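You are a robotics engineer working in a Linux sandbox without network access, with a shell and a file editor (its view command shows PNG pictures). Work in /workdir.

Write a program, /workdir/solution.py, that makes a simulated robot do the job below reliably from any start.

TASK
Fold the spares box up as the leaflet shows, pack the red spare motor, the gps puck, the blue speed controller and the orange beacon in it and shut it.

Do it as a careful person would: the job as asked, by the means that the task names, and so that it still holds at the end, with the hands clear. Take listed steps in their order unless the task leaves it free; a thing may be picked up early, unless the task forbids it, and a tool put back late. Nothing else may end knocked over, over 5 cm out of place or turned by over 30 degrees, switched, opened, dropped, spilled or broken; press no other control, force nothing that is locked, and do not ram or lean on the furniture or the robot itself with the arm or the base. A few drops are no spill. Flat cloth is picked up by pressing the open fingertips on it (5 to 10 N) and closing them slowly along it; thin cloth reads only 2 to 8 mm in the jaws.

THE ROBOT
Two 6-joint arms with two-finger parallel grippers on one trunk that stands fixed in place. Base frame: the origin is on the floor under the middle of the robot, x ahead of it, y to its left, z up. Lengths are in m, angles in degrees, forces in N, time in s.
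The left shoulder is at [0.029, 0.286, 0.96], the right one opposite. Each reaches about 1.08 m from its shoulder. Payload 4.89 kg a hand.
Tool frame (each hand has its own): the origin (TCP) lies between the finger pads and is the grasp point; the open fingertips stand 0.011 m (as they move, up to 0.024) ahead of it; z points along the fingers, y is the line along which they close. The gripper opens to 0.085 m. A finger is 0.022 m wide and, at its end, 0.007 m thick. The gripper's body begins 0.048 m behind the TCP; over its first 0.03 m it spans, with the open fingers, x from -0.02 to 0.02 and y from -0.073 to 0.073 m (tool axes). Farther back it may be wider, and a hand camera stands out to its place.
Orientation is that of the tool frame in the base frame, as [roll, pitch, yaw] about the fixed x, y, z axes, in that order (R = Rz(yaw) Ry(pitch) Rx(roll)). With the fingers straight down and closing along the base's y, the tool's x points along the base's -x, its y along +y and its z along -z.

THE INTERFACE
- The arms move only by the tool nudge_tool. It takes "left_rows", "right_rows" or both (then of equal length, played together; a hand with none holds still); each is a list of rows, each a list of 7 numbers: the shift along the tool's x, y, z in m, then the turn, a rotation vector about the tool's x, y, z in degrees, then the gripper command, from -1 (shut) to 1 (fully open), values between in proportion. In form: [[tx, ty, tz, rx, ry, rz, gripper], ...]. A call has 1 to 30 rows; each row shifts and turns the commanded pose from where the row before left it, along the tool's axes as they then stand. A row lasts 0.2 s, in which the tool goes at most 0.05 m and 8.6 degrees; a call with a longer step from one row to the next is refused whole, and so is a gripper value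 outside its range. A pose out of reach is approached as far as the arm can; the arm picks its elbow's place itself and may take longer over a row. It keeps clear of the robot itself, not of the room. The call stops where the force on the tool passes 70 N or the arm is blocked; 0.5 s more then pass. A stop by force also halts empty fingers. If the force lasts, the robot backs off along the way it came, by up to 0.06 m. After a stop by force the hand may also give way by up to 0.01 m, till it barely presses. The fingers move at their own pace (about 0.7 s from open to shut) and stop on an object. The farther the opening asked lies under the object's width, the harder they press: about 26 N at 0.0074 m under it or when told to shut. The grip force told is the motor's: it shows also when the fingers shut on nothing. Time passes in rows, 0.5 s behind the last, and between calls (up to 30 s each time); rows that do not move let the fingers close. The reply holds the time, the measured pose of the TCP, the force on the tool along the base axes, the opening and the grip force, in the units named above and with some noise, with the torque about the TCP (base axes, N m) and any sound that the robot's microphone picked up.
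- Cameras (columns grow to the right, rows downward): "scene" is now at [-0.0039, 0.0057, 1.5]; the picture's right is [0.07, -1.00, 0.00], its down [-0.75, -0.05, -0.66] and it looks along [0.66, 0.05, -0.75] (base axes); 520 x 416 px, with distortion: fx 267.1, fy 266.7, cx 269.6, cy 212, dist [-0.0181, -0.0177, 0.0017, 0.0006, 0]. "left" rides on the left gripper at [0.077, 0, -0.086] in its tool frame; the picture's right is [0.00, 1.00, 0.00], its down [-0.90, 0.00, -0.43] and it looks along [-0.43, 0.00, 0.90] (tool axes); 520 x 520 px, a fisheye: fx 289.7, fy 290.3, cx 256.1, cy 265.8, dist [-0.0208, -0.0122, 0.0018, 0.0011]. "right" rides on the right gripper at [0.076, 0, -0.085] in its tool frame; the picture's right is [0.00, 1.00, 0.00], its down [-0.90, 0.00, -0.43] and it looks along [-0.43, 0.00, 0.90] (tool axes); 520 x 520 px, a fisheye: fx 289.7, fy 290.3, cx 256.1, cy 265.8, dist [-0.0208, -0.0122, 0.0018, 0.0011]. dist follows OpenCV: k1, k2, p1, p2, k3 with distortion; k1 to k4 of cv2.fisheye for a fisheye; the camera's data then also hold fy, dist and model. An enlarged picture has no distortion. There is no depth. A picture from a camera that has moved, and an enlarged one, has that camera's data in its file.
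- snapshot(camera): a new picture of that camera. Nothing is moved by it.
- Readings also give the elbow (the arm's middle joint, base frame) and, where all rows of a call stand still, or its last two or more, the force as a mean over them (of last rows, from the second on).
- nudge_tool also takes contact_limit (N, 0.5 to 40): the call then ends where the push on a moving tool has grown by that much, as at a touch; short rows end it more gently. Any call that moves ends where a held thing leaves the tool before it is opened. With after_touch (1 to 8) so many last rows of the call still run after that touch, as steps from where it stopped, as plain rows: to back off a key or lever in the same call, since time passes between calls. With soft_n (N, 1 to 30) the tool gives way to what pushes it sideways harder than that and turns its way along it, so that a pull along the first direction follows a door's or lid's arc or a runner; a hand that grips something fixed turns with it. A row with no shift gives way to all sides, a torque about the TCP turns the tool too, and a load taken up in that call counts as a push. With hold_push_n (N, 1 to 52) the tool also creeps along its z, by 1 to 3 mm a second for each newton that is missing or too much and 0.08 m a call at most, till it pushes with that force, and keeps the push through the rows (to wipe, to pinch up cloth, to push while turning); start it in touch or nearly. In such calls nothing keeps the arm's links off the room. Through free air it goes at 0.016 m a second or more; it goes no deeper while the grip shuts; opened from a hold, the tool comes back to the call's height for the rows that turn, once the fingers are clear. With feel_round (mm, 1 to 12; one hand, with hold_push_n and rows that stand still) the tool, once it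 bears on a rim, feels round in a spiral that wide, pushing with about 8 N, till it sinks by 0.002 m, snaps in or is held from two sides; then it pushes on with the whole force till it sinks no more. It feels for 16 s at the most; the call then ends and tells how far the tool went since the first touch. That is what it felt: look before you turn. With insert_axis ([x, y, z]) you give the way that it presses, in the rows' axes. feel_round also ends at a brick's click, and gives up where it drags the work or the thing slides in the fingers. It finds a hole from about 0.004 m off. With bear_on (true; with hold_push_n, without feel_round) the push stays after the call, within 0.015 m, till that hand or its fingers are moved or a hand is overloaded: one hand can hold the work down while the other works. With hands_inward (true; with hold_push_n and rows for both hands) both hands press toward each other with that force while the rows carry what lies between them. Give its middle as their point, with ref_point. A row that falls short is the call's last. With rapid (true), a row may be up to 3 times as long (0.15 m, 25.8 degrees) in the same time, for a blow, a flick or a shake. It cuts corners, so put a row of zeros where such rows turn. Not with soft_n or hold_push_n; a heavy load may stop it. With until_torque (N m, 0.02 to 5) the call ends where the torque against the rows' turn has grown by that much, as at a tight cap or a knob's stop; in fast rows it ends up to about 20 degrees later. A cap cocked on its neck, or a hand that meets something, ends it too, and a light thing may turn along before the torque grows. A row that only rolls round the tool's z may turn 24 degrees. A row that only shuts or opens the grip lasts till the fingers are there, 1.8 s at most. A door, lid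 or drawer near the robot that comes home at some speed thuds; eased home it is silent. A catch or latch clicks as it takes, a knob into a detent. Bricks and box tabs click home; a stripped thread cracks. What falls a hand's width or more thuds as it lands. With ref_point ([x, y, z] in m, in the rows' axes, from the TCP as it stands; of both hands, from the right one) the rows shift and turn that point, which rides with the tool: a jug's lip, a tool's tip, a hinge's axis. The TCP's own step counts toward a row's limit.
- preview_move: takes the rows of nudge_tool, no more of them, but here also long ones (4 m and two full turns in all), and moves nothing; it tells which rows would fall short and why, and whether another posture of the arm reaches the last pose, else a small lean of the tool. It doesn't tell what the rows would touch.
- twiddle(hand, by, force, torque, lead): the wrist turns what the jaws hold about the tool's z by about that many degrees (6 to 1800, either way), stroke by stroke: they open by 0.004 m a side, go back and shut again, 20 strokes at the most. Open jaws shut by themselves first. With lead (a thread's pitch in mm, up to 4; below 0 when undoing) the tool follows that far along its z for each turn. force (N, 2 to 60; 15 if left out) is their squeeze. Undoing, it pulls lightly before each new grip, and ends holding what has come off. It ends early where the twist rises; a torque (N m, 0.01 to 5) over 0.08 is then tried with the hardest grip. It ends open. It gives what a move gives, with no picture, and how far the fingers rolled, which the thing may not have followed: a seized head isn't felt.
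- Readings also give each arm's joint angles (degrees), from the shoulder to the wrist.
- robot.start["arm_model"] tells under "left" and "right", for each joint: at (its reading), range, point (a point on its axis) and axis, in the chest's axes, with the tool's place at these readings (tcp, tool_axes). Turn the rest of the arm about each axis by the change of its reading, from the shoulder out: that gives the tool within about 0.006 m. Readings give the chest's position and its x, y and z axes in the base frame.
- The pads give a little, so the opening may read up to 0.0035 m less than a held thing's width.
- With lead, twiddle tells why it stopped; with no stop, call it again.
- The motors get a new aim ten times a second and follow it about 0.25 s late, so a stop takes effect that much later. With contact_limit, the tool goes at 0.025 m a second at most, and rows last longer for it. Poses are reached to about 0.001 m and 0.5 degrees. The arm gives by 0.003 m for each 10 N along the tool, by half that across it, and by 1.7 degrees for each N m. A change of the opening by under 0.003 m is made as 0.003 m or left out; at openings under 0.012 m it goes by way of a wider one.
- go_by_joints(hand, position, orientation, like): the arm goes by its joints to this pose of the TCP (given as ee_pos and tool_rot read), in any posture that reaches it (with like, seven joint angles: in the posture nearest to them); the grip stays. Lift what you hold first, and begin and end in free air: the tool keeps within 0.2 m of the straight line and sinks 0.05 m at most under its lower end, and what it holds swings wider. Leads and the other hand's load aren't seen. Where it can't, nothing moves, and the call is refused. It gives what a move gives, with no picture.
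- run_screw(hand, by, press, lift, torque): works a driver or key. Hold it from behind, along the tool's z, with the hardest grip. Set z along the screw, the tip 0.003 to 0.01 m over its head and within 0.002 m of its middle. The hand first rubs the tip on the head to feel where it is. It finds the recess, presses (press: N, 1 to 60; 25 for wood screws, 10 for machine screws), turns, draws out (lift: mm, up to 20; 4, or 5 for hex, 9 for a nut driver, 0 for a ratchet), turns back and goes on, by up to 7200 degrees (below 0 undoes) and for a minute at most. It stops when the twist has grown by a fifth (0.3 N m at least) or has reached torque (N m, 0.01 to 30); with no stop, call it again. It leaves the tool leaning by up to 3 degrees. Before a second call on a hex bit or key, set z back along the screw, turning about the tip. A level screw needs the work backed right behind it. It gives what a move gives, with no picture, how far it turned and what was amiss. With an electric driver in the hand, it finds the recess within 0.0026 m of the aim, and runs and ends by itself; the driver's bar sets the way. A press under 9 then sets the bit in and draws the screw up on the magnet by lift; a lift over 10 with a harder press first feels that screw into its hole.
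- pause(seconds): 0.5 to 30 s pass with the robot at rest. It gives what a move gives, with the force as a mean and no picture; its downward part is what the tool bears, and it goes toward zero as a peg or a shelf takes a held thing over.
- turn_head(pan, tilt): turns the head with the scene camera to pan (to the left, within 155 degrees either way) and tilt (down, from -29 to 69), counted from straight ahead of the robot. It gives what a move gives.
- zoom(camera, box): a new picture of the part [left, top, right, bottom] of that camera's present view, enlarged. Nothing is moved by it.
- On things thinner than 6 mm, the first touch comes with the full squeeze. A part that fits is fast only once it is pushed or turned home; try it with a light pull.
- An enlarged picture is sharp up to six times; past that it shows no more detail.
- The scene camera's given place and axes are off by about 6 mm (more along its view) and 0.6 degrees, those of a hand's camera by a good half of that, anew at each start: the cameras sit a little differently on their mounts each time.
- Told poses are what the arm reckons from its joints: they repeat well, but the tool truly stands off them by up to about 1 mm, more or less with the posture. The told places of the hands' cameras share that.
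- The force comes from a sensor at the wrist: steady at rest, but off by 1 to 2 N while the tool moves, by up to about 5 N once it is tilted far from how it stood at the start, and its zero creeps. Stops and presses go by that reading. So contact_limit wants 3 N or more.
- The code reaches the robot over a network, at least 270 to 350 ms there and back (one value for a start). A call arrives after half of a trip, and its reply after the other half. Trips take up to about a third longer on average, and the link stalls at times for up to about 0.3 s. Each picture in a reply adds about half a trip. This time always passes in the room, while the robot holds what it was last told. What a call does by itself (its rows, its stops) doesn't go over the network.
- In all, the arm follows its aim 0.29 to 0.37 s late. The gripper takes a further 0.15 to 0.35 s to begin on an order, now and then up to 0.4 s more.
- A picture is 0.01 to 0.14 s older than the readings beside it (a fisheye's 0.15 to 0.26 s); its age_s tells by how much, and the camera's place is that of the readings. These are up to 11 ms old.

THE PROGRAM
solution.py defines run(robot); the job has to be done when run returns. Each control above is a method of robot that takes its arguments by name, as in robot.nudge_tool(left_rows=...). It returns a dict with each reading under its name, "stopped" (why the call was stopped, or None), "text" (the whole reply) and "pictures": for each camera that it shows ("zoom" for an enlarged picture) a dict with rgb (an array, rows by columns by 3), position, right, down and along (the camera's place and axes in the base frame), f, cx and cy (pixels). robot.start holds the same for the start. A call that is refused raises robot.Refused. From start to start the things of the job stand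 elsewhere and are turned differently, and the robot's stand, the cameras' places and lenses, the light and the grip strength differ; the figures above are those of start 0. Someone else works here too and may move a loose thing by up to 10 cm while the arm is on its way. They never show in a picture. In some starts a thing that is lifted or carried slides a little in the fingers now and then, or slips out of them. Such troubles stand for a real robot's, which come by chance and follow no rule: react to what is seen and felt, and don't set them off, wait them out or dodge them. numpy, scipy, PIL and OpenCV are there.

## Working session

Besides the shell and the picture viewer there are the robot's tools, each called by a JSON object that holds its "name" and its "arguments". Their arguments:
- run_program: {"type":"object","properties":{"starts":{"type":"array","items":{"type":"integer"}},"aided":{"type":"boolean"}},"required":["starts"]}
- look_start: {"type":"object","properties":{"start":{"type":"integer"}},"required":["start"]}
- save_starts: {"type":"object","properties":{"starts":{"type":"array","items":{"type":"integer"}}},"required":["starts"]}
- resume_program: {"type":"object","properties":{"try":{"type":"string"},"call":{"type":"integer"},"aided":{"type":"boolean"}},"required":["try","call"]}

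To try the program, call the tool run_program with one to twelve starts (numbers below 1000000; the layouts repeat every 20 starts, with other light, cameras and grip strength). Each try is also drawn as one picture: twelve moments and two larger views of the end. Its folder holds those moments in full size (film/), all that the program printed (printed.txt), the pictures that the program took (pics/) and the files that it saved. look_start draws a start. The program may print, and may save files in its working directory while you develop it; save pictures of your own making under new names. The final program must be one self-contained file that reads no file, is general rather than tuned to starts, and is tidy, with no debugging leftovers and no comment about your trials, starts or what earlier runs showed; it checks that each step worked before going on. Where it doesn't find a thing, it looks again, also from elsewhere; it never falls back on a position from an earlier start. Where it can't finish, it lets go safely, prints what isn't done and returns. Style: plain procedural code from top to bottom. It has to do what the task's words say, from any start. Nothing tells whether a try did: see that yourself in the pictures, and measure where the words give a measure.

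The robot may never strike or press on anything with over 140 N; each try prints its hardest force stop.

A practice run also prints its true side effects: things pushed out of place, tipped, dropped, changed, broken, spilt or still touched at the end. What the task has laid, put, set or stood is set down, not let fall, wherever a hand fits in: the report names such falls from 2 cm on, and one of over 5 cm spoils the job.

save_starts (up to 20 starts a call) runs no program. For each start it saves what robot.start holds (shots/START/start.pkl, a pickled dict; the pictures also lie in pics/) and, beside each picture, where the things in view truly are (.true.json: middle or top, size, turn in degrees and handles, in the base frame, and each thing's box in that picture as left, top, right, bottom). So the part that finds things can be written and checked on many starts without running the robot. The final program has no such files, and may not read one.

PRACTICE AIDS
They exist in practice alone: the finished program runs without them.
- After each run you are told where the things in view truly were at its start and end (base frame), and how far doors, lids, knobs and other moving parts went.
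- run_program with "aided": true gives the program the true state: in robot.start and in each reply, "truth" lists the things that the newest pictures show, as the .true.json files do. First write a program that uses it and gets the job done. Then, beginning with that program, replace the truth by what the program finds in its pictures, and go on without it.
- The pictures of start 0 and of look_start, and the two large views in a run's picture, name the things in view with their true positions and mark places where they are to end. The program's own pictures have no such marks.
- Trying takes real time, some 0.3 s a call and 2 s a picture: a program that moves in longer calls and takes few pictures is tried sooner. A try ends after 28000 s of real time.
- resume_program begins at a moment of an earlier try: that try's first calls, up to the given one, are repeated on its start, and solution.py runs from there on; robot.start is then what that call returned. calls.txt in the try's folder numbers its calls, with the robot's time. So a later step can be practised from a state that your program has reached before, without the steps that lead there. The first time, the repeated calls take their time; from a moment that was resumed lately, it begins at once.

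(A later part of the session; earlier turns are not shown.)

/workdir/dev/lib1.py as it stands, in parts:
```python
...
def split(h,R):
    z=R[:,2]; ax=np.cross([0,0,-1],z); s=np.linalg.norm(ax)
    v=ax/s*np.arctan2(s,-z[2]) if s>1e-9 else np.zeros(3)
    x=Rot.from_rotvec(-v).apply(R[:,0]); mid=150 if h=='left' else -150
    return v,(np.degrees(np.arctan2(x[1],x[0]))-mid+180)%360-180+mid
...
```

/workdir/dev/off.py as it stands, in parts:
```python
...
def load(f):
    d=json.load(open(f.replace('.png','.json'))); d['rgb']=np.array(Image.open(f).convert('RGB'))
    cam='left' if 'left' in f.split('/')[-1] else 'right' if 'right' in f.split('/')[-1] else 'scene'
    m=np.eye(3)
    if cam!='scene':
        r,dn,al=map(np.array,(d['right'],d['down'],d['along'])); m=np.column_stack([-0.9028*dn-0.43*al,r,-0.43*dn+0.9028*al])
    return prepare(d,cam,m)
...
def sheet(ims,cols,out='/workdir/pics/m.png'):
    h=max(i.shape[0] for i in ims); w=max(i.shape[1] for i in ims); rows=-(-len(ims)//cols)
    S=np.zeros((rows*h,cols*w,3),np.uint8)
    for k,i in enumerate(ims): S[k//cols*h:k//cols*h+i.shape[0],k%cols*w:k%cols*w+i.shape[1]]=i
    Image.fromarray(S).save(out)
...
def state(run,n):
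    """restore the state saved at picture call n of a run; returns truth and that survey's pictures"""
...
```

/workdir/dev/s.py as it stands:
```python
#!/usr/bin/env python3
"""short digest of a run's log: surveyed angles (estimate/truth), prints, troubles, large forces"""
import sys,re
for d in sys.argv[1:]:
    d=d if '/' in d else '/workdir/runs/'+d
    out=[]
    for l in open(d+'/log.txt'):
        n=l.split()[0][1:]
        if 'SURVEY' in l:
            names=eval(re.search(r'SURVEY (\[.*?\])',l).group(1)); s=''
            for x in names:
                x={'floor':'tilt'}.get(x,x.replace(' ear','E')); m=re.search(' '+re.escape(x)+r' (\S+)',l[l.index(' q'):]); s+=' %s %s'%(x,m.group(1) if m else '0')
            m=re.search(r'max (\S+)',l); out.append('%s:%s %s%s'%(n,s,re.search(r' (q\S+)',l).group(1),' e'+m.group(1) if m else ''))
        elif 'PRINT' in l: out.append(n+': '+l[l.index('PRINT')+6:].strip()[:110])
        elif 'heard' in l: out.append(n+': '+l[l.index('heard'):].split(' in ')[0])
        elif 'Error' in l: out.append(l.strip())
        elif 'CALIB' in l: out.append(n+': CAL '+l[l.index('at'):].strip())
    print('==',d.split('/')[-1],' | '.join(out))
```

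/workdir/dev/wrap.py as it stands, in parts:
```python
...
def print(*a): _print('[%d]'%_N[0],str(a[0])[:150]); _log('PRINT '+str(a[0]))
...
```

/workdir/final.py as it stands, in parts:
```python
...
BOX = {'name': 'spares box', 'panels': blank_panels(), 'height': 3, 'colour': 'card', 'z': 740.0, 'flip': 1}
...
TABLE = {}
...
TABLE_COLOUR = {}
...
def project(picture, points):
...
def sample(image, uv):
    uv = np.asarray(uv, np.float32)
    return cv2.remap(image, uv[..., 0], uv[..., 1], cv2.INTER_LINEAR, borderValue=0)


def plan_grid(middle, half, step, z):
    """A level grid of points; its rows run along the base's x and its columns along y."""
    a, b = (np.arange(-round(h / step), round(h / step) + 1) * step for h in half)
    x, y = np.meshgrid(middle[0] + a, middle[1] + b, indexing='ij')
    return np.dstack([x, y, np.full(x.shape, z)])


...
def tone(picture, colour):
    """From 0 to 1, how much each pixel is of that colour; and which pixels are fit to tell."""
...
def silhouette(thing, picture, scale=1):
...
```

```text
truly, parts that move: spares box lid flap turns from 90 (shut) to 0 (open) degrees: 0 at the start, 0 to 96.1 on the way, 86.6 at the end; spares box left front ear turns from 90 (shut) to 0 (open) degrees: -0 at the start, -22.9 to 151.6 on the way, 89.6 at the end; spares box inner wall turns from 90 (shut) to 0 (open) degrees: -0 at the start, -0 to 108.8 on the way, 91 at the end; spares box lid turns from 90 (shut) to 0 (open) degrees: 0 at the start, -0.1 to 93 on the way, 93 at the end; spares box right lid wing turns from 90 (shut) to 0 (open) degrees: 0 at the start, 0 to 170.4 on the way, 100.8 at the end; spares box wall top turns from 90 (shut) to 0 (open) degrees: -0 at the start, -0 to 99 on the way, 88.1 at the end; spares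 box front wall turns from 90 (shut) to 0 (open) degrees: -0 at the start, -0.2 to 90.7 on the way, 89.4 at the end; spares box right front ear turns from 90 (shut) to 0 (open) degrees: -0 at the start, -27.9 to 150.6 on the way, 89.6 at the end
end t 776.6

start 26: the program ran to its end; ended at 883 s after 409 calls; force stops 0; side effects: none; picture: runs/044_start26/film.png
truly, at the start (base frame, m): spares box middle [0.461, -0.039, 0.741], turned 149.0 degrees; red spare motor middle [0.598, -0.256, 0.751], turned -74.0 degrees; spares box inside top [0.461, -0.041, 0.743], turned 149.0 degrees; gps puck middle [0.732, -0.276, 0.749], turned 4.0 degrees; blue speed controller middle [0.605, 0.256, 0.748], turned 28.0 degrees; orange beacon middle [0.663, 0.155, 0.749], turned 29.0 degrees; spares box inner wall middle [0.543, 0.095, 0.741], turned to -0.0 degrees (shut 90.0, open 0.0); spares box wall top middle [0.529, 0.071, 0.741], turned to -0.0 degrees (shut 90.0, open 0.0); spares box front wall middle [0.514, 0.047, 0.741], turned to -0.0 degrees (shut 90.0, open 0.0); spares box right front ear middle [0.416, 0.109, 0.741], turned to -0.0 degrees (shut 90.0, open 0.0); spares box left front ear middle [0.614, -0.012, 0.741], turned to -0.0 degrees (shut 90.0, open 0.0); spares box left back ear middle [0.508, -0.186, 0.741], turned to 0.0 degrees (shut 90.0, open 0.0); spares box right side middle [0.362, 0.021, 0.741], turned to 0.0 degrees (shut 90.0, open 0.0); spares box left lid wing middle [0.447, -0.265, 0.741], turned to 0.0 degrees (shut 90.0, open 0.0); spares box left side middle [0.561, -0.1, 0.741], turned to 0.0 degrees (shut 90.0, open 0.0); box leaflet middle [0.858, -0.015, 0.873], turned -86.0 degrees
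truly, at the end (base frame, m): spares box middle [0.509, 0.036, 0.741], turned -180.0 degrees; orange push-on propeller middle [0.507, 0.575, 0.761], turned 0.0 degrees; green push-on propeller middle [0.557, 0.575, 0.761], turned 0.0 degrees; green push-on propeller middle [0.607, 0.575, 0.761], turned 0.0 degrees; orange push-on propeller middle [0.657, 0.575, 0.761], turned 0.0 degrees; spares box wall top middle [0.508, 0.11, 0.791], turned to 87.9 degrees (shut 90.0, open 0.0); propeller board middle [0.647, 0.575, 0.754], turned -90.0 degrees; gold thumb nut middle [0.712, 0.515, 0.759], turned 90.0 degrees; spares box front wall middle [0.508, 0.113, 0.766], turned to 89.4 degrees (shut 90.0, open 0.0); spares box inner wall middle [0.508, 0.106, 0.767], turned to 91.3 degrees (shut 90.0, open 0.0); spares box lid flap middle [0.508, 0.101, 0.769], turned to 86.7 degrees (shut 90.0, open 0.0); gps mast middle [0.777, 0.517, 0.79], turned 90.0 degrees; gold thumb nut middle [0.712, 0.573, 0.759], turned 90.0 degrees; spares box lid middle [0.509, 0.029, 0.79], turned to 92.9 degrees (shut 90.0, open 0.0); spares box back wall middle [0.509, -0.042, 0.766], turned to 87.5 degrees (shut 90.0, open 0.0); spares box right side middle [0.417, 0.035, 0.766], turned to 89.3 degrees (shut 90.0, open 0.0)
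truly, parts that move: spares box inner wall turns from 90 (shut) to 0 (open) degrees: -0 at the start, -0 to 109.1 on the way, 91.3 at the end; spares box wall top turns from 90 (shut) to 0 (open) degrees: -0 at the start, -0 to 98.9 on the way, 87.9 at the end; spares box front wall turns from 90 (shut) to 0 (open) degrees: -0 at the start, -0.2 to 90.7 on the way, 89.4 at the end; spares box right front ear turns from 90 (shut) to 0 (open) degrees: -0 at the start, -27.9 to 152.1 on the way, 89.6 at the end; spares box left front ear turns from 90 (shut) to 0 (open) degrees: -0 at the start, -29.3 to 149.2 on the way, 89.6 at the end; spares box left back ear turns from 90 (shut) to 0 (open) degrees: 0 at the start, -29.3 to 148.1 on the way, 89.4 at the end; spares box right side turns from 90 (shut) to 0 (open) degrees: 0 at the start, 0 to 146.6 on the way, 89.3 at the end; spares box left lid wing turns from 90 (shut) to 0 (open) degrees: 0 at the start, 0 to 170.6 on the way, 100.8 at the end
[323] While packing: the orange beacon is not to be seen.
end t 883.3

start 27: the program ran to its end; ended at 823 s after 374 calls; force stops 0; side effects: none; picture: runs/044_start27/film.png
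truly, at the start (base frame, m): spares box middle [0.55, 0.035, 0.741], turned 167.0 degrees; red spare motor middle [0.388, -0.318, 0.751], turned -168.0 degrees; spares box inside top [0.549, 0.034, 0.743], turned 167.0 degrees; gps puck middle [0.617, -0.285, 0.749], turned -74.0 degrees; blue speed controller middle [0.422, 0.277, 0.748], turned 177.0 degrees; orange beacon middle [0.578, 0.276, 0.749], turned 126.0 degrees; spares box inner wall middle [0.585, 0.188, 0.741], turned to -0.0 degrees (shut 90.0, open 0.0); spares box wall top middle [0.578, 0.161, 0.741], turned to -0.0 degrees (shut 90.0, open 0.0); spares box right front ear middle [0.459, 0.161, 0.741], turned to -0.0 degrees (shut 90.0, open 0.0); spares box front wall middle [0.572, 0.134, 0.741], turned to -0.0 degrees (shut 90.0, open 0.0); spares box lid flap middle [0.485, -0.246, 0.741], turned to 0.0 degrees (shut 90.0, open 0.0); spares box right side middle [0.436, 0.061, 0.741], turned to 0.0 degrees (shut 90.0, open 0.0); spares box left lid wing middle [0.608, -0.183, 0.741], turned to 0.0 degrees (shut 90.0, open 0.0); spares box lid middle [0.506, -0.157, 0.741], turned to 0.0 degrees (shut 90.0, open 0.0); spares box left front ear middle [0.686, 0.11, 0.741], turned to -0.0 degrees (shut 90.0, open 0.0); spares box back wall middle [0.527, -0.063, 0.741], turned to -0.0 degrees (shut 90.0, open 0.0)
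truly, at the end (base frame, m): spares box middle [0.51, 0.056, 0.741], turned 179.0 degrees; spares box inside top [0.51, 0.055, 0.743], turned 179.0 degrees; spares box wall top middle [0.511, 0.13, 0.791], turned to 87.7 degrees (shut 90.0, open 0.0); spares box front wall middle [0.511, 0.133, 0.766], turned to 89.4 degrees (shut 90.0, open 0.0); spares box inner wall middle [0.511, 0.126, 0.767], turned to 91.5 degrees (shut 90.0, open 0.0); spares box lid flap middle [0.511, 0.121, 0.768], turned to 86.2 degrees (shut 90.0, open 0.0); orange push-on propeller middle [0.507, 0.675, 0.761], turned 0.0 degrees; green push-on propeller middle [0.557, 0.675, 0.761], turned 0.0 degrees; green push-on propeller middle [0.607, 0.675, 0.761], turned 0.0 degrees; spares box lid middle [0.51, 0.049, 0.789], turned to 93.5 degrees (shut 90.0, open 0.0); spares box right side middle [0.418, 0.057, 0.766], turned to 89.5 degrees (shut 90.0, open 0.0); spares box right lid wing middle [0.426, 0.053, 0.771], turned to 99.1 degrees (shut 90.0, open 0.0); orange push-on propeller middle [0.657, 0.675, 0.761], turned 0.0 degrees; propeller board middle [0.647, 0.675, 0.754], turned -90.0 degrees; spares box left side middle [0.602, 0.055, 0.766], turned to 89.6 degrees (shut 90.0, open 0.0)
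truly, parts that move: spares box inner wall turns from 90 (shut) to 0 (open) degrees: -0 at the start, -0 to 109.3 on the way, 91.5 at the end; spares box wall top turns from 90 (shut) to 0 (open) degrees: -0 at the start, -0 to 98.9 on the way, 87.7 at the end; spares box right front ear turns from 90 (shut) to 0 (open) degrees: -0 at the start, -25.9 to 149.7 on the way, 89.6 at the end; spares box front wall turns from 90 (shut) to 0 (open) degrees: -0 at the start, -0.2 to 90.8 on the way, 89.4 at the end; spares box lid flap turns from 90 (shut) to 0 (open) degrees: 0 at the start, 0 to 98.5 on the way, 86.2 at the end; spares box right side turns from 90 (shut) to 0 (open) degrees: 0 at the start, 0 to 145.5 on the way, 89.5 at the end; spares box left lid wing turns from 90 (shut) to 0 (open) degrees: 0 at the start, 0 to 169.1 on the way, 99.9 at the end; spares box lid turns from 90 (shut) to 0 (open) degrees: 0 at the start, -0.1 to 93.5 on the way, 93.5 at the end
[297] While packing: the gps puck is not where it was seen.
end t 822.4

start 29: the program ran to its end; ended at 839 s after 390 calls; force stops 0; side effects: none; picture: runs/044_start29/film.png
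truly, at the start (base frame, m): spares box middle [0.491, -0.018, 0.741], turned -43.0 degrees; red spare motor middle [0.483, -0.307, 0.751], turned -82.0 degrees; spares box inside top [0.492, -0.017, 0.743], turned -43.0 degrees; gps puck middle [0.632, -0.209, 0.749], turned 79.0 degrees; blue speed controller middle [0.404, 0.239, 0.748], turned 14.0 degrees; orange beacon middle [0.576, 0.294, 0.749], turned 73.0 degrees; spares box lid flap middle [0.687, 0.194, 0.741], turned to 0.0 degrees (shut 90.0, open 0.0); spares box left lid wing middle [0.55, 0.201, 0.741], turned to 0.0 degrees (shut 90.0, open 0.0); spares box lid middle [0.625, 0.127, 0.741], turned to 0.0 degrees (shut 90.0, open 0.0); light switch rocker middle [0.986, -0.35, 1.193], turned to 7.0 degrees (shut -7.0, open 7.0); box leaflet middle [0.844, -0.089, 0.873], turned -97.0 degrees; gps mast middle [0.777, 0.617, 0.79], turned 90.0 degrees; spares box right lid wing middle [0.705, 0.057, 0.741], turned to 0.0 degrees (shut 90.0, open 0.0); spares box left back ear middle [0.474, 0.135, 0.741], turned to 0.0 degrees (shut 90.0, open 0.0); gold thumb nut middle [0.712, 0.615, 0.759], turned 90.0 degrees; spares box right front ear middle [0.507, -0.172, 0.741], turned to -0.0 degrees (shut 90.0, open 0.0)
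truly, at the end (base frame, m): spares box middle [0.51, -0.026, 0.741], turned 0.0 degrees; orange push-on propeller middle [0.507, 0.675, 0.761], turned 0.0 degrees; spares box wall top middle [0.51, -0.099, 0.791], turned to 87.6 degrees (shut 90.0, open 0.0); green push-on propeller middle [0.557, 0.675, 0.761], turned 0.0 degrees; spares box front wall middle [0.51, -0.103, 0.766], turned to 89.4 degrees (shut 90.0, open 0.0); spares box inner wall middle [0.51, -0.095, 0.767], turned to 91.6 degrees (shut 90.0, open 0.0); spares box lid flap middle [0.51, -0.091, 0.769], turned to 86.6 degrees (shut 90.0, open 0.0); green push-on propeller middle [0.607, 0.675, 0.761], turned 0.0 degrees; orange push-on propeller middle [0.657, 0.675, 0.761], turned 0.0 degrees; spares box left back ear middle [0.446, 0.048, 0.766], turned to 89.4 degrees (shut 90.0, open 0.0); spares box back wall middle [0.51, 0.052, 0.766], turned to 87.5 degrees (shut 90.0, open 0.0); propeller board middle [0.647, 0.675, 0.754], turned -90.0 degrees; gps mast middle [0.777, 0.617, 0.79], turned 90.0 degrees; spares box lid middle [0.51, -0.019, 0.79], turned to 93.0 degrees (shut 90.0, open 0.0); spares box left side middle [0.418, -0.025, 0.766], turned to 89.6 degrees (shut 90.0, open 0.0); spares box left lid wing middle [0.426, -0.021, 0.771], turned to 99.8 degrees (shut 90.0, open 0.0)
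truly, parts that move: spares box lid flap turns from 90 (shut) to 0 (open) degrees: 0 at the start, 0 to 97.8 on the way, 86.6 at the end; spares box left lid wing turns from 90 (shut) to 0 (open) degrees: 0 at the start, 0 to 168.6 on the way, 99.8 at the end; spares box lid turns from 90 (shut) to 0 (open) degrees: 0 at the start, -0.1 to 93 on the way, 93 at the end; light switch rocker turns from -7 (shut) to 7 (open) degrees: 7 at the start, 7 to 7 on the way, 7 at the end; spares box right lid wing turns from 90 (shut) to 0 (open) degrees: 0 at the start, 0 to 170.8 on the way, 100.8 at the end; spares box left back ear turns from 90 (shut) to 0 (open) degrees: 0 at the start, -27.9 to 149.7 on the way, 89.4 at the end; spares box right front ear turns from 90 (shut) to 0 (open) degrees: -0 at the start, -27.9 to 147 on the way, 89.6 at the end; spares box inner wall turns from 90 (shut) to 0 (open) degrees: 0 at the start, 0 to 109 on the way, 91.6 at the end
[303] While packing: the blue speed controller is not to be seen.
end t 838.4

start 30: the program ran to its end; ended at 816 s after 375 calls; force stops 0; side effects: none; picture: runs/044_start30/film.png
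truly, at the start (base frame, m): spares box middle [0.6, 0.118, 0.741], turned -166.0 degrees; red spare motor middle [0.47, -0.177, 0.751], turned 29.0 degrees; spares box inside top [0.6, 0.117, 0.743], turned -166.0 degrees; gps puck middle [0.548, -0.283, 0.749], turned 141.0 degrees; blue speed controller middle [0.792, 0.065, 0.748], turned 31.0 degrees; orange beacon middle [0.722, 0.331, 0.749], turned -89.0 degrees; spares box lid flap middle [0.67, -0.162, 0.741], turned to 0.0 degrees (shut 90.0, open 0.0); spares box inner wall middle [0.562, 0.27, 0.741], turned to 0.0 degrees (shut 90.0, open 0.0); spares box wall top middle [0.568, 0.244, 0.741], turned to -0.0 degrees (shut 90.0, open 0.0); spares box front wall middle [0.575, 0.216, 0.741], turned to -0.0 degrees (shut 90.0, open 0.0); spares box left front ear middle [0.687, 0.246, 0.741], turned to -0.0 degrees (shut 90.0, open 0.0); spares box lid middle [0.647, -0.073, 0.741], turned to 0.0 degrees (shut 90.0, open 0.0); spares box right lid wing middle [0.546, -0.102, 0.741], turned to 0.0 degrees (shut 90.0, open 0.0); spares box left lid wing middle [0.751, -0.051, 0.741], turned to 0.0 degrees (shut 90.0, open 0.0); spares box right front ear middle [0.462, 0.189, 0.741], turned to -0.0 degrees (shut 90.0, open 0.0); spares box left side middle [0.712, 0.146, 0.741], turned to 0.0 degrees (shut 90.0, open 0.0)
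truly, at the end (base frame, m): spares box middle [0.574, 0.093, 0.741], turned -180.0 degrees; spares box inside top [0.574, 0.091, 0.743], turned -180.0 degrees; spares box wall top middle [0.574, 0.167, 0.791], turned to 87.7 degrees (shut 90.0, open 0.0); spares box front wall middle [0.574, 0.17, 0.766], turned to 89.4 degrees (shut 90.0, open 0.0); spares box inner wall middle [0.574, 0.163, 0.767], turned to 91.5 degrees (shut 90.0, open 0.0); spares box lid flap middle [0.574, 0.158, 0.768], turned to 86.2 degrees (shut 90.0, open 0.0); spares box right side middle [0.482, 0.093, 0.766], turned to 89.4 degrees (shut 90.0, open 0.0); spares box right lid wing middle [0.49, 0.089, 0.771], turned to 100.8 degrees (shut 90.0, open 0.0); spares box lid middle [0.574, 0.086, 0.789], turned to 93.5 degrees (shut 90.0, open 0.0); orange push-on propeller middle [0.607, 0.675, 0.761], turned 0.0 degrees; green push-on propeller middle [0.657, 0.675, 0.761], turned 0.0 degrees; spares box left side middle [0.666, 0.093, 0.766], turned to 89.4 degrees (shut 90.0, open 0.0)
truly, parts that move: spares box lid flap turns from 90 (shut) to 0 (open) degrees: 0 at the start, 0 to 97.8 on the way, 86.2 at the end; spares box inner wall turns from 90 (shut) to 0 (open) degrees: 0 at the start, 0 to 108.9 on the way, 91.5 at the end; spares box wall top turns from 90 (shut) to 0 (open) degrees: -0 at the start, -0 to 98.8 on the way, 87.7 at the end; spares box front wall turns from 90 (shut) to 0 (open) degrees: -0 at the start, -0.2 to 90.8 on the way, 89.4 at the end; spares box left front ear turns from 90 (shut) to 0 (open) degrees: -0 at the start, -27.9 to 149.7 on the way, 89.6 at the end; spares box lid turns from 90 (shut) to 0 (open) degrees: 0 at the start, -0.1 to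 93.5 on the way, 93.5 at the end; spares box right lid wing turns from 90 (shut) to 0 (open) degrees: 0 at the start, 0 to 170.4 on the way, 100.8 at the end; spares box left lid wing turns from 90 (shut) to 0 (open) degrees: 0 at the start, 0 to 170.9 on the way, 101 at the end
end t 816.2

start 32: the program ran to its end; ended at 833 s after 387 calls; force stops 0; side effects: none; picture: runs/044_start32/film.png
truly, at the start (base frame, m): spares box middle [0.529, 0.009, 0.741], turned 151.0 degrees; red spare motor middle [0.711, -0.118, 0.751], turned -83.0 degrees; spares box inside top [0.528, 0.008, 0.743], turned 151.0 degrees; gps puck middle [0.68, -0.202, 0.749], turned 151.0 degrees; blue speed controller middle [0.635, 0.275, 0.748], turned -95.0 degrees; orange beacon middle [0.721, 0.15, 0.749], turned -177.0 degrees; spares box inner wall middle [0.606, 0.145, 0.741], turned to -0.0 degrees (shut 90.0, open 0.0); spares box wall top middle [0.592, 0.122, 0.741], turned to -0.0 degrees (shut 90.0, open 0.0); spares box left lid wing middle [0.522, -0.217, 0.741], turned to 0.0 degrees (shut 90.0, open 0.0); spares box front wall middle [0.579, 0.097, 0.741], turned to -0.0 degrees (shut 90.0, open 0.0); spares box left back ear middle [0.58, -0.136, 0.741], turned to 0.0 degrees (shut 90.0, open 0.0); spares box left front ear middle [0.68, 0.041, 0.741], turned to -0.0 degrees (shut 90.0, open 0.0); spares box lid middle [0.432, -0.163, 0.741], turned to -0.0 degrees (shut 90.0, open 0.0); spares box right front ear middle [0.478, 0.155, 0.741], turned to -0.0 degrees (shut 90.0, open 0.0); spares box lid flap middle [0.387, -0.242, 0.741], turned to 0.0 degrees (shut 90.0, open 0.0); spares box back wall middle [0.479, -0.079, 0.741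], turned to -0.0 degrees (shut 90.0, open 0.0)
truly, at the end (base frame, m): spares box inside top [0.522, 0.059, 0.743], turned -179.0 degrees; spares box wall top middle [0.521, 0.134, 0.791], turned to 88.3 degrees (shut 90.0, open 0.0); spares box front wall middle [0.521, 0.137, 0.766], turned to 89.4 degrees (shut 90.0, open 0.0); spares box inner wall middle [0.521, 0.13, 0.767], turned to 90.9 degrees (shut 90.0, open 0.0); spares box lid flap middle [0.521, 0.126, 0.768], turned to 86.4 degrees (shut 90.0, open 0.0); orange push-on propeller middle [0.557, 0.675, 0.761], turned 0.0 degrees; green push-on propeller middle [0.607, 0.675, 0.761], turned 0.0 degrees; spares box lid middle [0.522, 0.053, 0.79], turned to 93.2 degrees (shut 90.0, open 0.0); spares box right side middle [0.43, 0.059, 0.766], turned to 89.4 degrees (shut 90.0, open 0.0); spares box right lid wing middle [0.438, 0.055, 0.771], turned to 98.8 degrees (shut 90.0, open 0.0); green push-on propeller middle [0.657, 0.675, 0.761], turned 0.0 degrees; spares box left side middle [0.614, 0.062, 0.766], turned to 89.4 degrees (shut 90.0, open 0.0); gold thumb nut middle [0.762, 0.615, 0.759], turned 90.0 degrees
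truly, parts that move: spares box inner wall turns from 90 (shut) to 0 (open) degrees: -0 at the start, -0 to 108.7 on the way, 90.9 at the end; spares box wall top turns from 90 (shut) to 0 (open) degrees: -0 at the start, -0 to 98.9 on the way, 88.3 at the end; spares box left lid wing turns from 90 (shut) to 0 (open) degrees: 0 at the start, 0 to 171.6 on the way, 101.3 at the end; spares box front wall turns from 90 (shut) to 0 (open) degrees: -0 at the start, -0.2 to 90.8 on the way, 89.4 at the end; spares box left back ear turns from 90 (shut) to 0 (open) degrees: 0 at the start, -27.9 to 150 on the way, 89.4 at the end; spares box left front ear turns from 90 (shut) to 0 (open) degrees: -0 at the start, -27.9 to 149.6 on the way, 89.6 at the end; spares box lid turns from 90 (shut) to 0 (open) degrees: -0 at the start, -0.1 to 93.2 on the way, 93.2 at the end; spares box right front ear turns from 90 (shut) to 0 (open) degrees: -0 at the start, -27.8 to 150.2 on the way, 89.6 at the end
end t 832.5

start 33: the program ran to its end; ended at 901 s after 416 calls; force stops 0; side effects: none; picture: runs/044_start33/film.png
truly, at the start (base frame, m): spares box middle [0.471, -0.061, 0.741], turned 152.0 degrees; red spare motor middle [0.615, -0.274, 0.751], turned 179.0 degrees; spares box inside top [0.47, -0.062, 0.743], turned 152.0 degrees; gps puck middle [0.662, -0.348, 0.749], turned -4.0 degrees; blue speed controller middle [0.458, 0.191, 0.748], turned -98.0 degrees; orange beacon middle [0.543, 0.186, 0.749], turned 132.0 degrees; spares box inner wall middle [0.544, 0.078, 0.741], turned to -0.0 degrees (shut 90.0, open 0.0); spares box left lid wing middle [0.471, -0.287, 0.741], turned to 0.0 degrees (shut 90.0, open 0.0);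 spares box wall top middle [0.531, 0.053, 0.741], turned to -0.0 degrees (shut 90.0, open 0.0); spares box front wall middle [0.518, 0.029, 0.741], turned to -0.0 degrees (shut 90.0, open 0.0); spares box left back ear middle [0.527, -0.204, 0.741], turned to 0.0 degrees (shut 90.0, open 0.0); spares box right front ear middle [0.416, 0.084, 0.741], turned to -0.0 degrees (shut 90.0, open 0.0); spares box left front ear middle [0.621, -0.024, 0.741], turned to -0.0 degrees (shut 90.0, open 0.0); spares box lid middle [0.379, -0.236, 0.741], turned to -0.0 degrees (shut 90.0, open 0.0); spares box lid flap middle [0.337, -0.317, 0.741], turned to 0.0 degrees (shut 90.0, open 0.0); box leaflet middle [0.812, -0.006, 0.873], turned -79.0 degrees
truly, at the end (base frame, m): spares box middle [0.507, 0.031, 0.741], turned 179.0 degrees; spares box inside top [0.507, 0.029, 0.743], turned 179.0 degrees; orange push-on propeller middle [0.507, 0.575, 0.761], turned 0.0 degrees; green push-on propeller middle [0.557, 0.575, 0.761], turned 0.0 degrees; green push-on propeller middle [0.607, 0.575, 0.761], turned 0.0 degrees; orange push-on propeller middle [0.657, 0.575, 0.761], turned 0.0 degrees; spares box wall top middle [0.508, 0.105, 0.791], turned to 88.2 degrees (shut 90.0, open 0.0); propeller board middle [0.647, 0.575, 0.754], turned -90.0 degrees; gold thumb nut middle [0.712, 0.515, 0.759], turned 90.0 degrees; spares box front wall middle [0.508, 0.108, 0.766], turned to 89.4 degrees (shut 90.0, open 0.0); spares box inner wall middle [0.508, 0.101, 0.767], turned to 91.0 degrees (shut 90.0, open 0.0); spares box lid flap middle [0.508, 0.096, 0.769], turned to 86.5 degrees (shut 90.0, open 0.0); gps mast middle [0.777, 0.517, 0.79], turned 90.0 degrees; gold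 thumb nut middle [0.712, 0.573, 0.759], turned 90.0 degrees; spares box back wall middle [0.505, -0.047, 0.766], turned to 87.5 degrees (shut 90.0, open 0.0); spares box lid middle [0.507, 0.024, 0.79], turned to 93.2 degrees (shut 90.0, open 0.0)
truly, parts that move: spares box inner wall turns from 90 (shut) to 0 (open) degrees: -0 at the start, -0 to 108.5 on the way, 91 at the end; spares box left lid wing turns from 90 (shut) to 0 (open) degrees: 0 at the start, 0 to 170.8 on the way, 101 at the end; spares box wall top turns from 90 (shut) to 0 (open) degrees: -0 at the start, -0 to 98.8 on the way, 88.2 at the end; spares box front wall turns from 90 (shut) to 0 (open) degrees: -0 at the start, -0.2 to 90.8 on the way, 89.4 at the end; spares box left back ear turns from 90 (shut) to 0 (open) degrees: 0 at the start, -27.9 to 150.3 on the way, 89.4 at the end; spares box right front ear turns from 90 (shut) to 0 (open) degrees: -0 at the start, -27.9 to 149.8 on the way, 89.6 at the end; spares box left front ear turns from 90 (shut) to 0 (open) degrees: -0 at the start, -27.9 to 149.5 on the way, 89.6 at the end; spares box lid turns from 90 (shut) to 0 (open) degrees: -0 at the start, -0.1 to 93.2 on the way, 93.2 at the end
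[328] While packing: the blue speed controller is not to be seen.
end t 900.4
```

```bash
cd /workdir; for s in 20 21 26 27 29 33; do echo == $s; grep -h "SPARE\|PRINT" runs/044_start$s/log.txt | grep -B6 PRINT | grep -v "1 False" | cut -c1-130 | head -14; done; grep -h "SPARE orange" runs/044_start21/log.txt | cut -c1-130 | head -20
```

```text
== 20
[289 624] SPARE red left4 True at 732,-282 err 2.5,1.0,-0.0 true [0.729, -0.283, 0.751] tilt 0
[289 624] SPARE white left4 True at 533,-303 err 1.4,-0.5,0.0 true [0.532, -0.303, 0.749] tilt 0
[289 624] SPARE blue left4 True at 721,313 err -2.0,-0.5,-2.0 true [0.723, 0.314, 0.748] tilt 0
[289 624] SPARE orange left4 False true [0.514, 0.306, 0.749] tilt 0
[289 624] PRINT While packing: the orange beacon is not to be seen.
== 21
[274 588] SPARE red left4 True at 591,-288 err 0.9,-0.7,0.0 true [0.59, -0.287, 0.751] tilt 0
[274 588] SPARE white left4 True at 797,-193 err 0.5,0.1,0.0 true [0.797, -0.193, 0.749] tilt 0
[274 588] SPARE blue left4 True at 827,242 err -2.2,-3.2,-0.8 true [0.829, 0.245, 0.748] tilt 0
[274 588] SPARE orange left4 False true [0.745, 0.293, 0.749] tilt 0
[274 588] PRINT While packing: the orange beacon is not to be seen.
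--
[323 694] SPARE red right1 True at 536,-17 err 0.2,2.7,-0.0 true [0.536, -0.02, 0.754] tilt 0
[323 694] SPARE white right1 True at 601,-24 err 0.4,1.3,-0.0 true [0.601, -0.025, 0.752] tilt 0
[323 694] SPARE blue right1 True at 537,-81 err 0.9,1.1,-0.8 true [0.536, -0.082, 0.751] tilt 0
[325 699] SPARE orange scene1 True at 745,291 err -0.2,-2.3,0.8 true [0.745, 0.293, 0.749] tilt 0
[327 704] PRINT While packing: the orange beacon is not where it was seen.
[330 709] SPARE red right1 True at 536,-18 err 0.4,2.4,-0.0 true [0.536, -0.02, 0.754] tilt 0
[330 709] SPARE white right1 True at 602,-24 err 0.7,1.4,-0.0 true [0.601, -0.025, 0.752] tilt 0
[330 709] SPARE blue right1 True at 537,-81 err 0.8,0.8,-0.2 true [0.536, -0.082, 0.751] tilt 0
== 26
[323 681] SPARE red left4 True at 618,-298 err -0.6,0.1,0.0 true [0.619, -0.298, 0.751] tilt 0
[323 681] SPARE white left4 True at 730,-275 err -2.1,0.5,-0.0 true [0.732, -0.276, 0.749] tilt 0
[323 681] SPARE blue left4 True at 601,255 err -3.9,-1.0,-1.8 true [0.605, 0.256, 0.748] tilt 0
[323 681] SPARE orange left4 False true [0.366, 0.224, 0.749] tilt 0
[323 681] PRINT While packing: the orange beacon is not to be seen.
== 27
[295 642] SPARE white scene1 True at 625,-294 err 1.3,2.0,0.0 true [0.624, -0.296, 0.749] tilt 0
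[295 642] SPARE blue scene1 True at 421,275 err -0.6,-2.1,-0.3 true [0.422, 0.277, 0.748] tilt 0
[295 642] SPARE orange scene1 True at 577,275 err -0.8,-0.6,1.7 true [0.578, 0.276, 0.749] tilt 0
[297 646] PRINT While packing: the gps puck is not where it was seen.
== 29
[303 634] SPARE red left4 True at 483,-307 err -0.0,-0.0,0.0 true [0.483, -0.307, 0.751] tilt 0
[303 634] SPARE white left4 True at 631,-209 err -0.9,0.3,-0.0 true [0.632, -0.209, 0.749] tilt 0
[303 634] SPARE blue left4 False true [0.368, 0.297, 0.748] tilt 0
[303 634] PRINT While packing: the blue speed controller is not to be seen.
== 33
[328 691] SPARE red left4 True at 582,-333 err 0.1,0.1,0.0 true [0.582, -0.333, 0.751] tilt 0
[328 691] SPARE white left4 True at 661,-348 err -1.4,0.1,0.0 true [0.662, -0.348, 0.749] tilt 0
[328 691] SPARE blue left4 False true [0.367, 0.22, 0.748] tilt 0
[328 691] PRINT While packing: the blue speed controller is not to be seen.
[19 31] SPARE orange scene1 True at 745,291 err -0.4,-2.0,0.8 true [0.745, 0.293, 0.749] tilt 0
[266 575] SPARE orange right1 False true [0.745, 0.293, 0.749] tilt 0
[274 588] SPARE orange left4 False true [0.745, 0.293, 0.749] tilt 0
[277 593] SPARE orange right1 False true [0.745, 0.293, 0.749] tilt 0
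[279 598] SPARE orange scene1 True at 745,291 err -0.2,-2.3,0.8 true [0.745, 0.293, 0.749] tilt 0
[292 625] SPARE orange right1 False true [0.745, 0.293, 0.749] tilt 0
[294 629] SPARE orange scene1 True at 745,291 err 0.0,-2.3,0.8 true [0.745, 0.293, 0.749] tilt 0
[307 657] SPARE orange right1 False true [0.745, 0.293, 0.749] tilt 0
[309 662] SPARE orange scene1 True at 745,291 err -0.0,-2.3,0.8 true [0.745, 0.293, 0.749] tilt 0
[323 694] SPARE orange right1 False true [0.745, 0.293, 0.749] tilt 0
[325 699] SPARE orange scene1 True at 745,291 err -0.2,-2.3,0.8 true [0.745, 0.293, 0.749] tilt 0
[327 704] SPARE orange left1 False true [0.745, 0.293, 0.749] tilt 0
[330 709] SPARE orange right1 False true [0.745, 0.293, 0.749] tilt 0
[338 721] SPARE orange left4 False true [0.745, 0.293, 0.749] tilt 0
[341 726] SPARE orange right1 False true [0.745, 0.293, 0.749] tilt 0
[343 731] SPARE orange scene1 True at 745,291 err 0.0,-2.3,0.8 true [0.745, 0.293, 0.749] tilt 0
[345 735] SPARE orange left1 False true [0.745, 0.293, 0.749] tilt 0
[348 740] SPARE orange right1 False true [0.745, 0.293, 0.749] tilt 0
[356 752] SPARE orange left4 False true [0.745, 0.293, 0.749] tilt 0
[359 757] SPARE orange right1 False true [0.745, 0.293, 0.749] tilt 0
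```

```bash
cd /workdir; cat > dev/t17.py <<'E'
exec(open('/workdir/dev/off.py').read())
ims=[]
for a in sys.argv[1:]:
    run,n,c=a.split(':'); n=int(n); S=state(run,n); p=load(S['files'][n])
    v,ok=tone(p,c)
    print(TABLE_COLOUR)
    ims+=[p['rgb'],np.uint8(np.dstack([v*255,v*ok*255,(1-ok)*255]))]
sheet(ims,2)
E
python3 dev/t17.py 044_start21:327:orange 044_start21:270:orange
```

```text
{'scene': array([0.09, 0.17, 5.22], dtype=float32), 'left': array([0.21, 0.32, 5.31], dtype=float32), 'right': array([0.06, 0.15, 5.37], dtype=float32)}
{'scene': array([0.09, 0.17, 5.22], dtype=float32), 'left': array([0.21, 0.32, 5.31], dtype=float32), 'right': array([0.06, 0.15, 5.37], dtype=float32)}
```

View /workdir/pics/m.png

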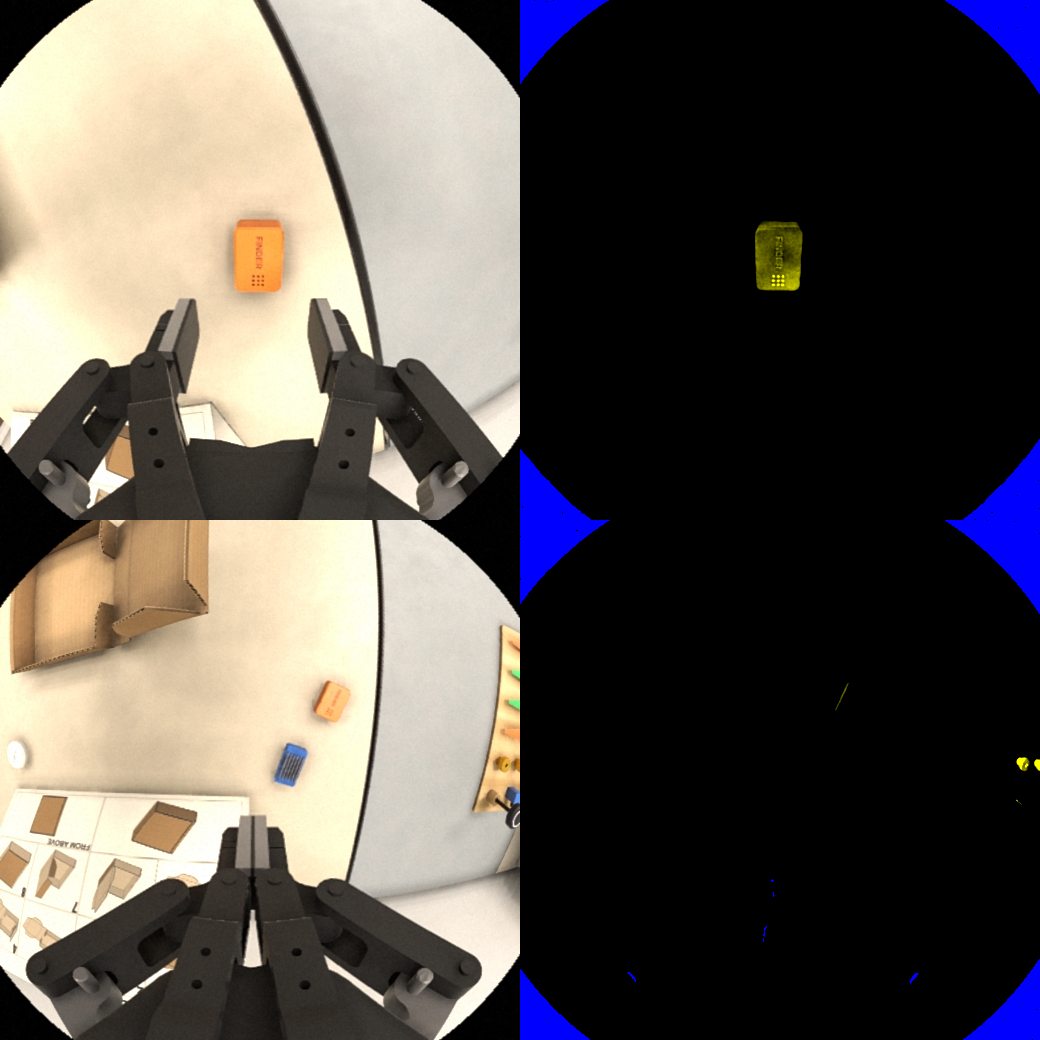

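```bash
cd /workdir; cat > dev/t18.py <<'E'
exec(open('/workdir/dev/off.py').read())
for d in sorted(glob.glob('/workdir/runs/04[1-4]_start*')):
    run=d.split('/')[-1]
    ns=sorted(int(f[-7:-4]) for f in glob.glob(d+'/st_*.pkl'))
    S=state(run,ns[-1]); TC=dict(S['TC'])
    out=run+' '
    for cam in ('left','right'):
        n=[k for k in ns if cam in S['files'][k].split('/')[-1]]
        if not n or cam not in TC: continue
        S1=state(run,n[0]); p=load(S1['files'][n[0]])
        grid=plan_grid(TABLE['middle'],TABLE['half'],4,BOX['z']); uv=project(p,grid)
        seen=sample(p['hue'],uv); sil=sample(cv2.dilate(silhouette(BOX,p),np.ones((9,9))),uv)
        seen=seen[sil==0]; seen=seen[seen[:,2]>=np.percentile(seen[:,2],99)-0.8]
        out+=' %s old %s new %s n%d'%(cam[0],TC[cam],np.median(seen,0),len(seen))
    print(out,' sc',TC['scene'])
E
python3 dev/t18.py
```

```text
041_start0  l old [0.04 0.14 5.3 ] new [0.04 0.14 5.3 ] n2616 r old [0.14 0.17 5.39] new [0.14 0.17 5.4 ] n2531  sc [0.07 0.14 5.32]
041_start1  l old [-0.01  0.08  5.34] new [-0.01  0.08  5.35] n1643 r old [-0.03  0.08  5.49] new [-0.03  0.08  5.49] n3068  sc [0.02 0.1  5.34]
041_start10  l old [0.02 0.12 5.39] new [0.01 0.12 5.41] n1467 r old [0.07 0.16 5.29] new [0.07 0.16 5.29] n2626  sc [0.03 0.11 5.3 ]
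041_start11  l old [0.03 0.09 5.33] new [0.03 0.09 5.33] n3930 r old [0.04 0.09 5.4 ] new [0.04 0.09 5.4 ] n3267  sc [0.06 0.11 5.11]
041_start12  l old [0.05 0.08 5.3 ] new [0.05 0.08 5.29] n3904 r old [0.05 0.09 5.24] new [0.04 0.08 5.22] n2178  sc [0.04 0.09 5.09]
041_start13  l old [0.02 0.09 5.3 ] new [0.02 0.09 5.28] n4910 r old [0.04 0.11 5.22] new [0.04 0.11 5.22] n2713  sc [0.03 0.11 5.04]
041_start3  l old [0.02 0.19 5.42] new [0.02 0.19 5.42] n2323 r old [0.01 0.11 5.41] new [0.01 0.11 5.41] n2018  sc [0.02 0.11 5.23]
041_start4  l old [0.   0.1  5.05] new [0.   0.1  5.02] n3961 r old [-0.01  0.11  5.2 ] new [-0.01  0.11  5.18] n2455  sc [-0.02  0.1   4.98]
041_start5  l old [0.09 0.14 4.94] new [0.09 0.14 4.91] n2309 r old [0.06 0.12 5.12] new [0.06 0.12 5.1 ] n2635  sc [0.05 0.12 5.  ]
041_start7  l old [-0.02  0.03  5.05] new [-0.02  0.03  5.06] n2992 r old [0.03 0.05 5.06] new [0.03 0.05 5.05] n1972  sc [0.02 0.02 4.88]
041_start8  l old [0.05 0.16 5.4 ] new [0.05 0.16 5.41] n1121 r old [0.05 0.15 5.28] new [0.05 0.15 5.28] n5468  sc [0.04 0.15 5.27]
041_start9  l old [0.02 0.07 5.01] new [0.02 0.06 5.01] n3208 r old [0.03 0.08 5.06] new [0.03 0.08 5.06] n2757  sc [0.07 0.1  4.96]
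042_start0  l old [0.04 0.14 5.3 ] new [0.04 0.14 5.3 ] n2647 r old [0.14 0.17 5.39] new [0.14 0.17 5.4 ] n2562  sc [0.07 0.14 5.32]
042_start10  l old [0.02 0.12 5.39] new [0.01 0.12 5.41] n1479 r old [0.07 0.16 5.29] new [0.07 0.16 5.29] n2654  sc [0.03 0.11 5.3 ]
042_start11  l old [0.03 0.09 5.33] new [0.03 0.09 5.33] n3920 r old [0.04 0.09 5.39] new [0.04 0.09 5.39] n3251  sc [0.06 0.11 5.11]
042_start13  l old [0.02 0.09 5.3 ] new [0.02 0.09 5.28] n4900 r old [0.04 0.11 5.22] new [0.04 0.11 5.22] n2696  sc [0.03 0.11 5.04]
042_start14  l old [0.07 0.12 5.11] new [0.07 0.12 5.12] n2285 r old [-0.03  0.07  5.15] new [-0.03  0.07  5.14] n4304  sc [0.05 0.12 4.94]
042_start15  l old [0.08 0.1  5.3 ] new [0.07 0.1  5.28] n4173 r old [0.04 0.07 5.22] new [0.04 0.07 5.2 ] n2540  sc [0.07 0.1  5.1 ]
042_start16  l old [0.05 0.12 5.31] new [0.05 0.12 5.31] n3792 r old [0.01 0.1  5.07] new [0.01 0.1  5.07] n3337  sc [0.04 0.13 5.07]
042_start17  l old [0.07 0.11 5.41] new [0.07 0.11 5.42] n2089 r old [0.09 0.14 5.41] new [0.09 0.14 5.41] n3510  sc [0.09 0.15 5.23]
042_start18  l old [-0.02  0.1   5.31] new [-0.02  0.1   5.3 ] n4594 r old [0.01 0.11 5.42] new [0.01 0.11 5.42] n2702  sc [0.03 0.12 5.16]
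042_start8  l old [0.05 0.16 5.4 ] new [0.05 0.16 5.41] n1102 r old [0.05 0.15 5.28] new [0.05 0.15 5.27] n5465  sc [0.04 0.15 5.27]
043_start11  l old [0.03 0.09 5.33] new [0.03 0.09 5.33] n3919 r old [0.04 0.09 5.4 ] new [0.04 0.09 5.39] n3222  sc [0.06 0.11 5.11]
043_start17  l old [0.07 0.11 5.41] new [0.07 0.11 5.42] n2142 r old [0.09 0.14 5.41] new [0.09 0.14 5.41] n3510  sc [0.09 0.15 5.23]
043_start8  l old [0.05 0.16 5.39] new [0.05 0.16 5.4 ] n1106 r old [0.05 0.15 5.28] new [0.05 0.15 5.27] n5460  sc [0.04 0.15 5.27]
044_start20  l old [0.05 0.11 5.43] new [0.05 0.11 5.43] n2563 r old [0.05 0.14 5.43] new [0.05 0.13 5.45] n2728  sc [0.07 0.13 5.26]
044_start21  l old [0.21 0.32 5.31] new [0.   0.12 5.56] n1474 r old [0.06 0.15 5.37] new [0.06 0.15 5.37] n3014  sc [0.09 0.17 5.22]
044_start22  l old [0.04 0.06 5.22] new [0.04 0.06 5.22] n2214 r old [0.01 0.07 5.29] new [0.01 0.07 5.29] n2745  sc [-0.    0.05  5.2 ]
044_start23  l old [0.05 0.17 5.14] new [0.05 0.17 5.14] n2276 r old [0.01 0.11 5.2 ] new [0.01 0.11 5.2 ] n1990  sc [0.06 0.19 5.02]
044_start24  l old [0.06 0.14 5.1 ] new [0.06 0.14 5.1 ] n3749 r old [0.06 0.17 5.19] new [0.06 0.17 5.18] n2159  sc [0.04 0.14 5.02]
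044_start25  l old [0.06 0.16 5.19] new [0.07 0.16 5.19] n2509 r old [0.04 0.13 5.21] new [0.04 0.13 5.21] n2638  sc [0.17 0.23 4.98]
044_start26  l old [-0.01  0.04  5.22] new [-0.01  0.04  5.21] n4846 r old [0.   0.06 5.19] new [0.   0.06 5.19] n2960  sc [-0.    0.06  5.03]
044_start27  l old [0.04 0.12 5.18] new [0.04 0.12 5.16] n2961 r old [0.03 0.12 5.28] new [0.03 0.12 5.27] n1921  sc [0.01 0.12 4.95]
044_start29  l old [0.03 0.08 4.97] new [0.03 0.08 4.97] n3487 r old [0.06 0.1  5.03] new [0.06 0.1  5.02] n2812  sc [0.05 0.1  4.91]
044_start30  l old [0.   0.09 5.08] new [0.   0.09 5.08] n1719 r old [0.05 0.13 5.18] new [0.05 0.13 5.18] n2837  sc [0.06 0.14 5.05]
044_start32  l old [0.03 0.09 5.27] new [0.03 0.09 5.25] n3911 r old [0.1  0.13 5.21] new [0.1  0.13 5.17] n2135  sc [0.07 0.14 5.06]
044_start33  l old [0.03 0.11 5.43] new [0.03 0.11 5.43] n4733 r old [0.07 0.16 5.33] new [0.07 0.16 5.32] n2784  sc [0.09 0.17 5.02]
```

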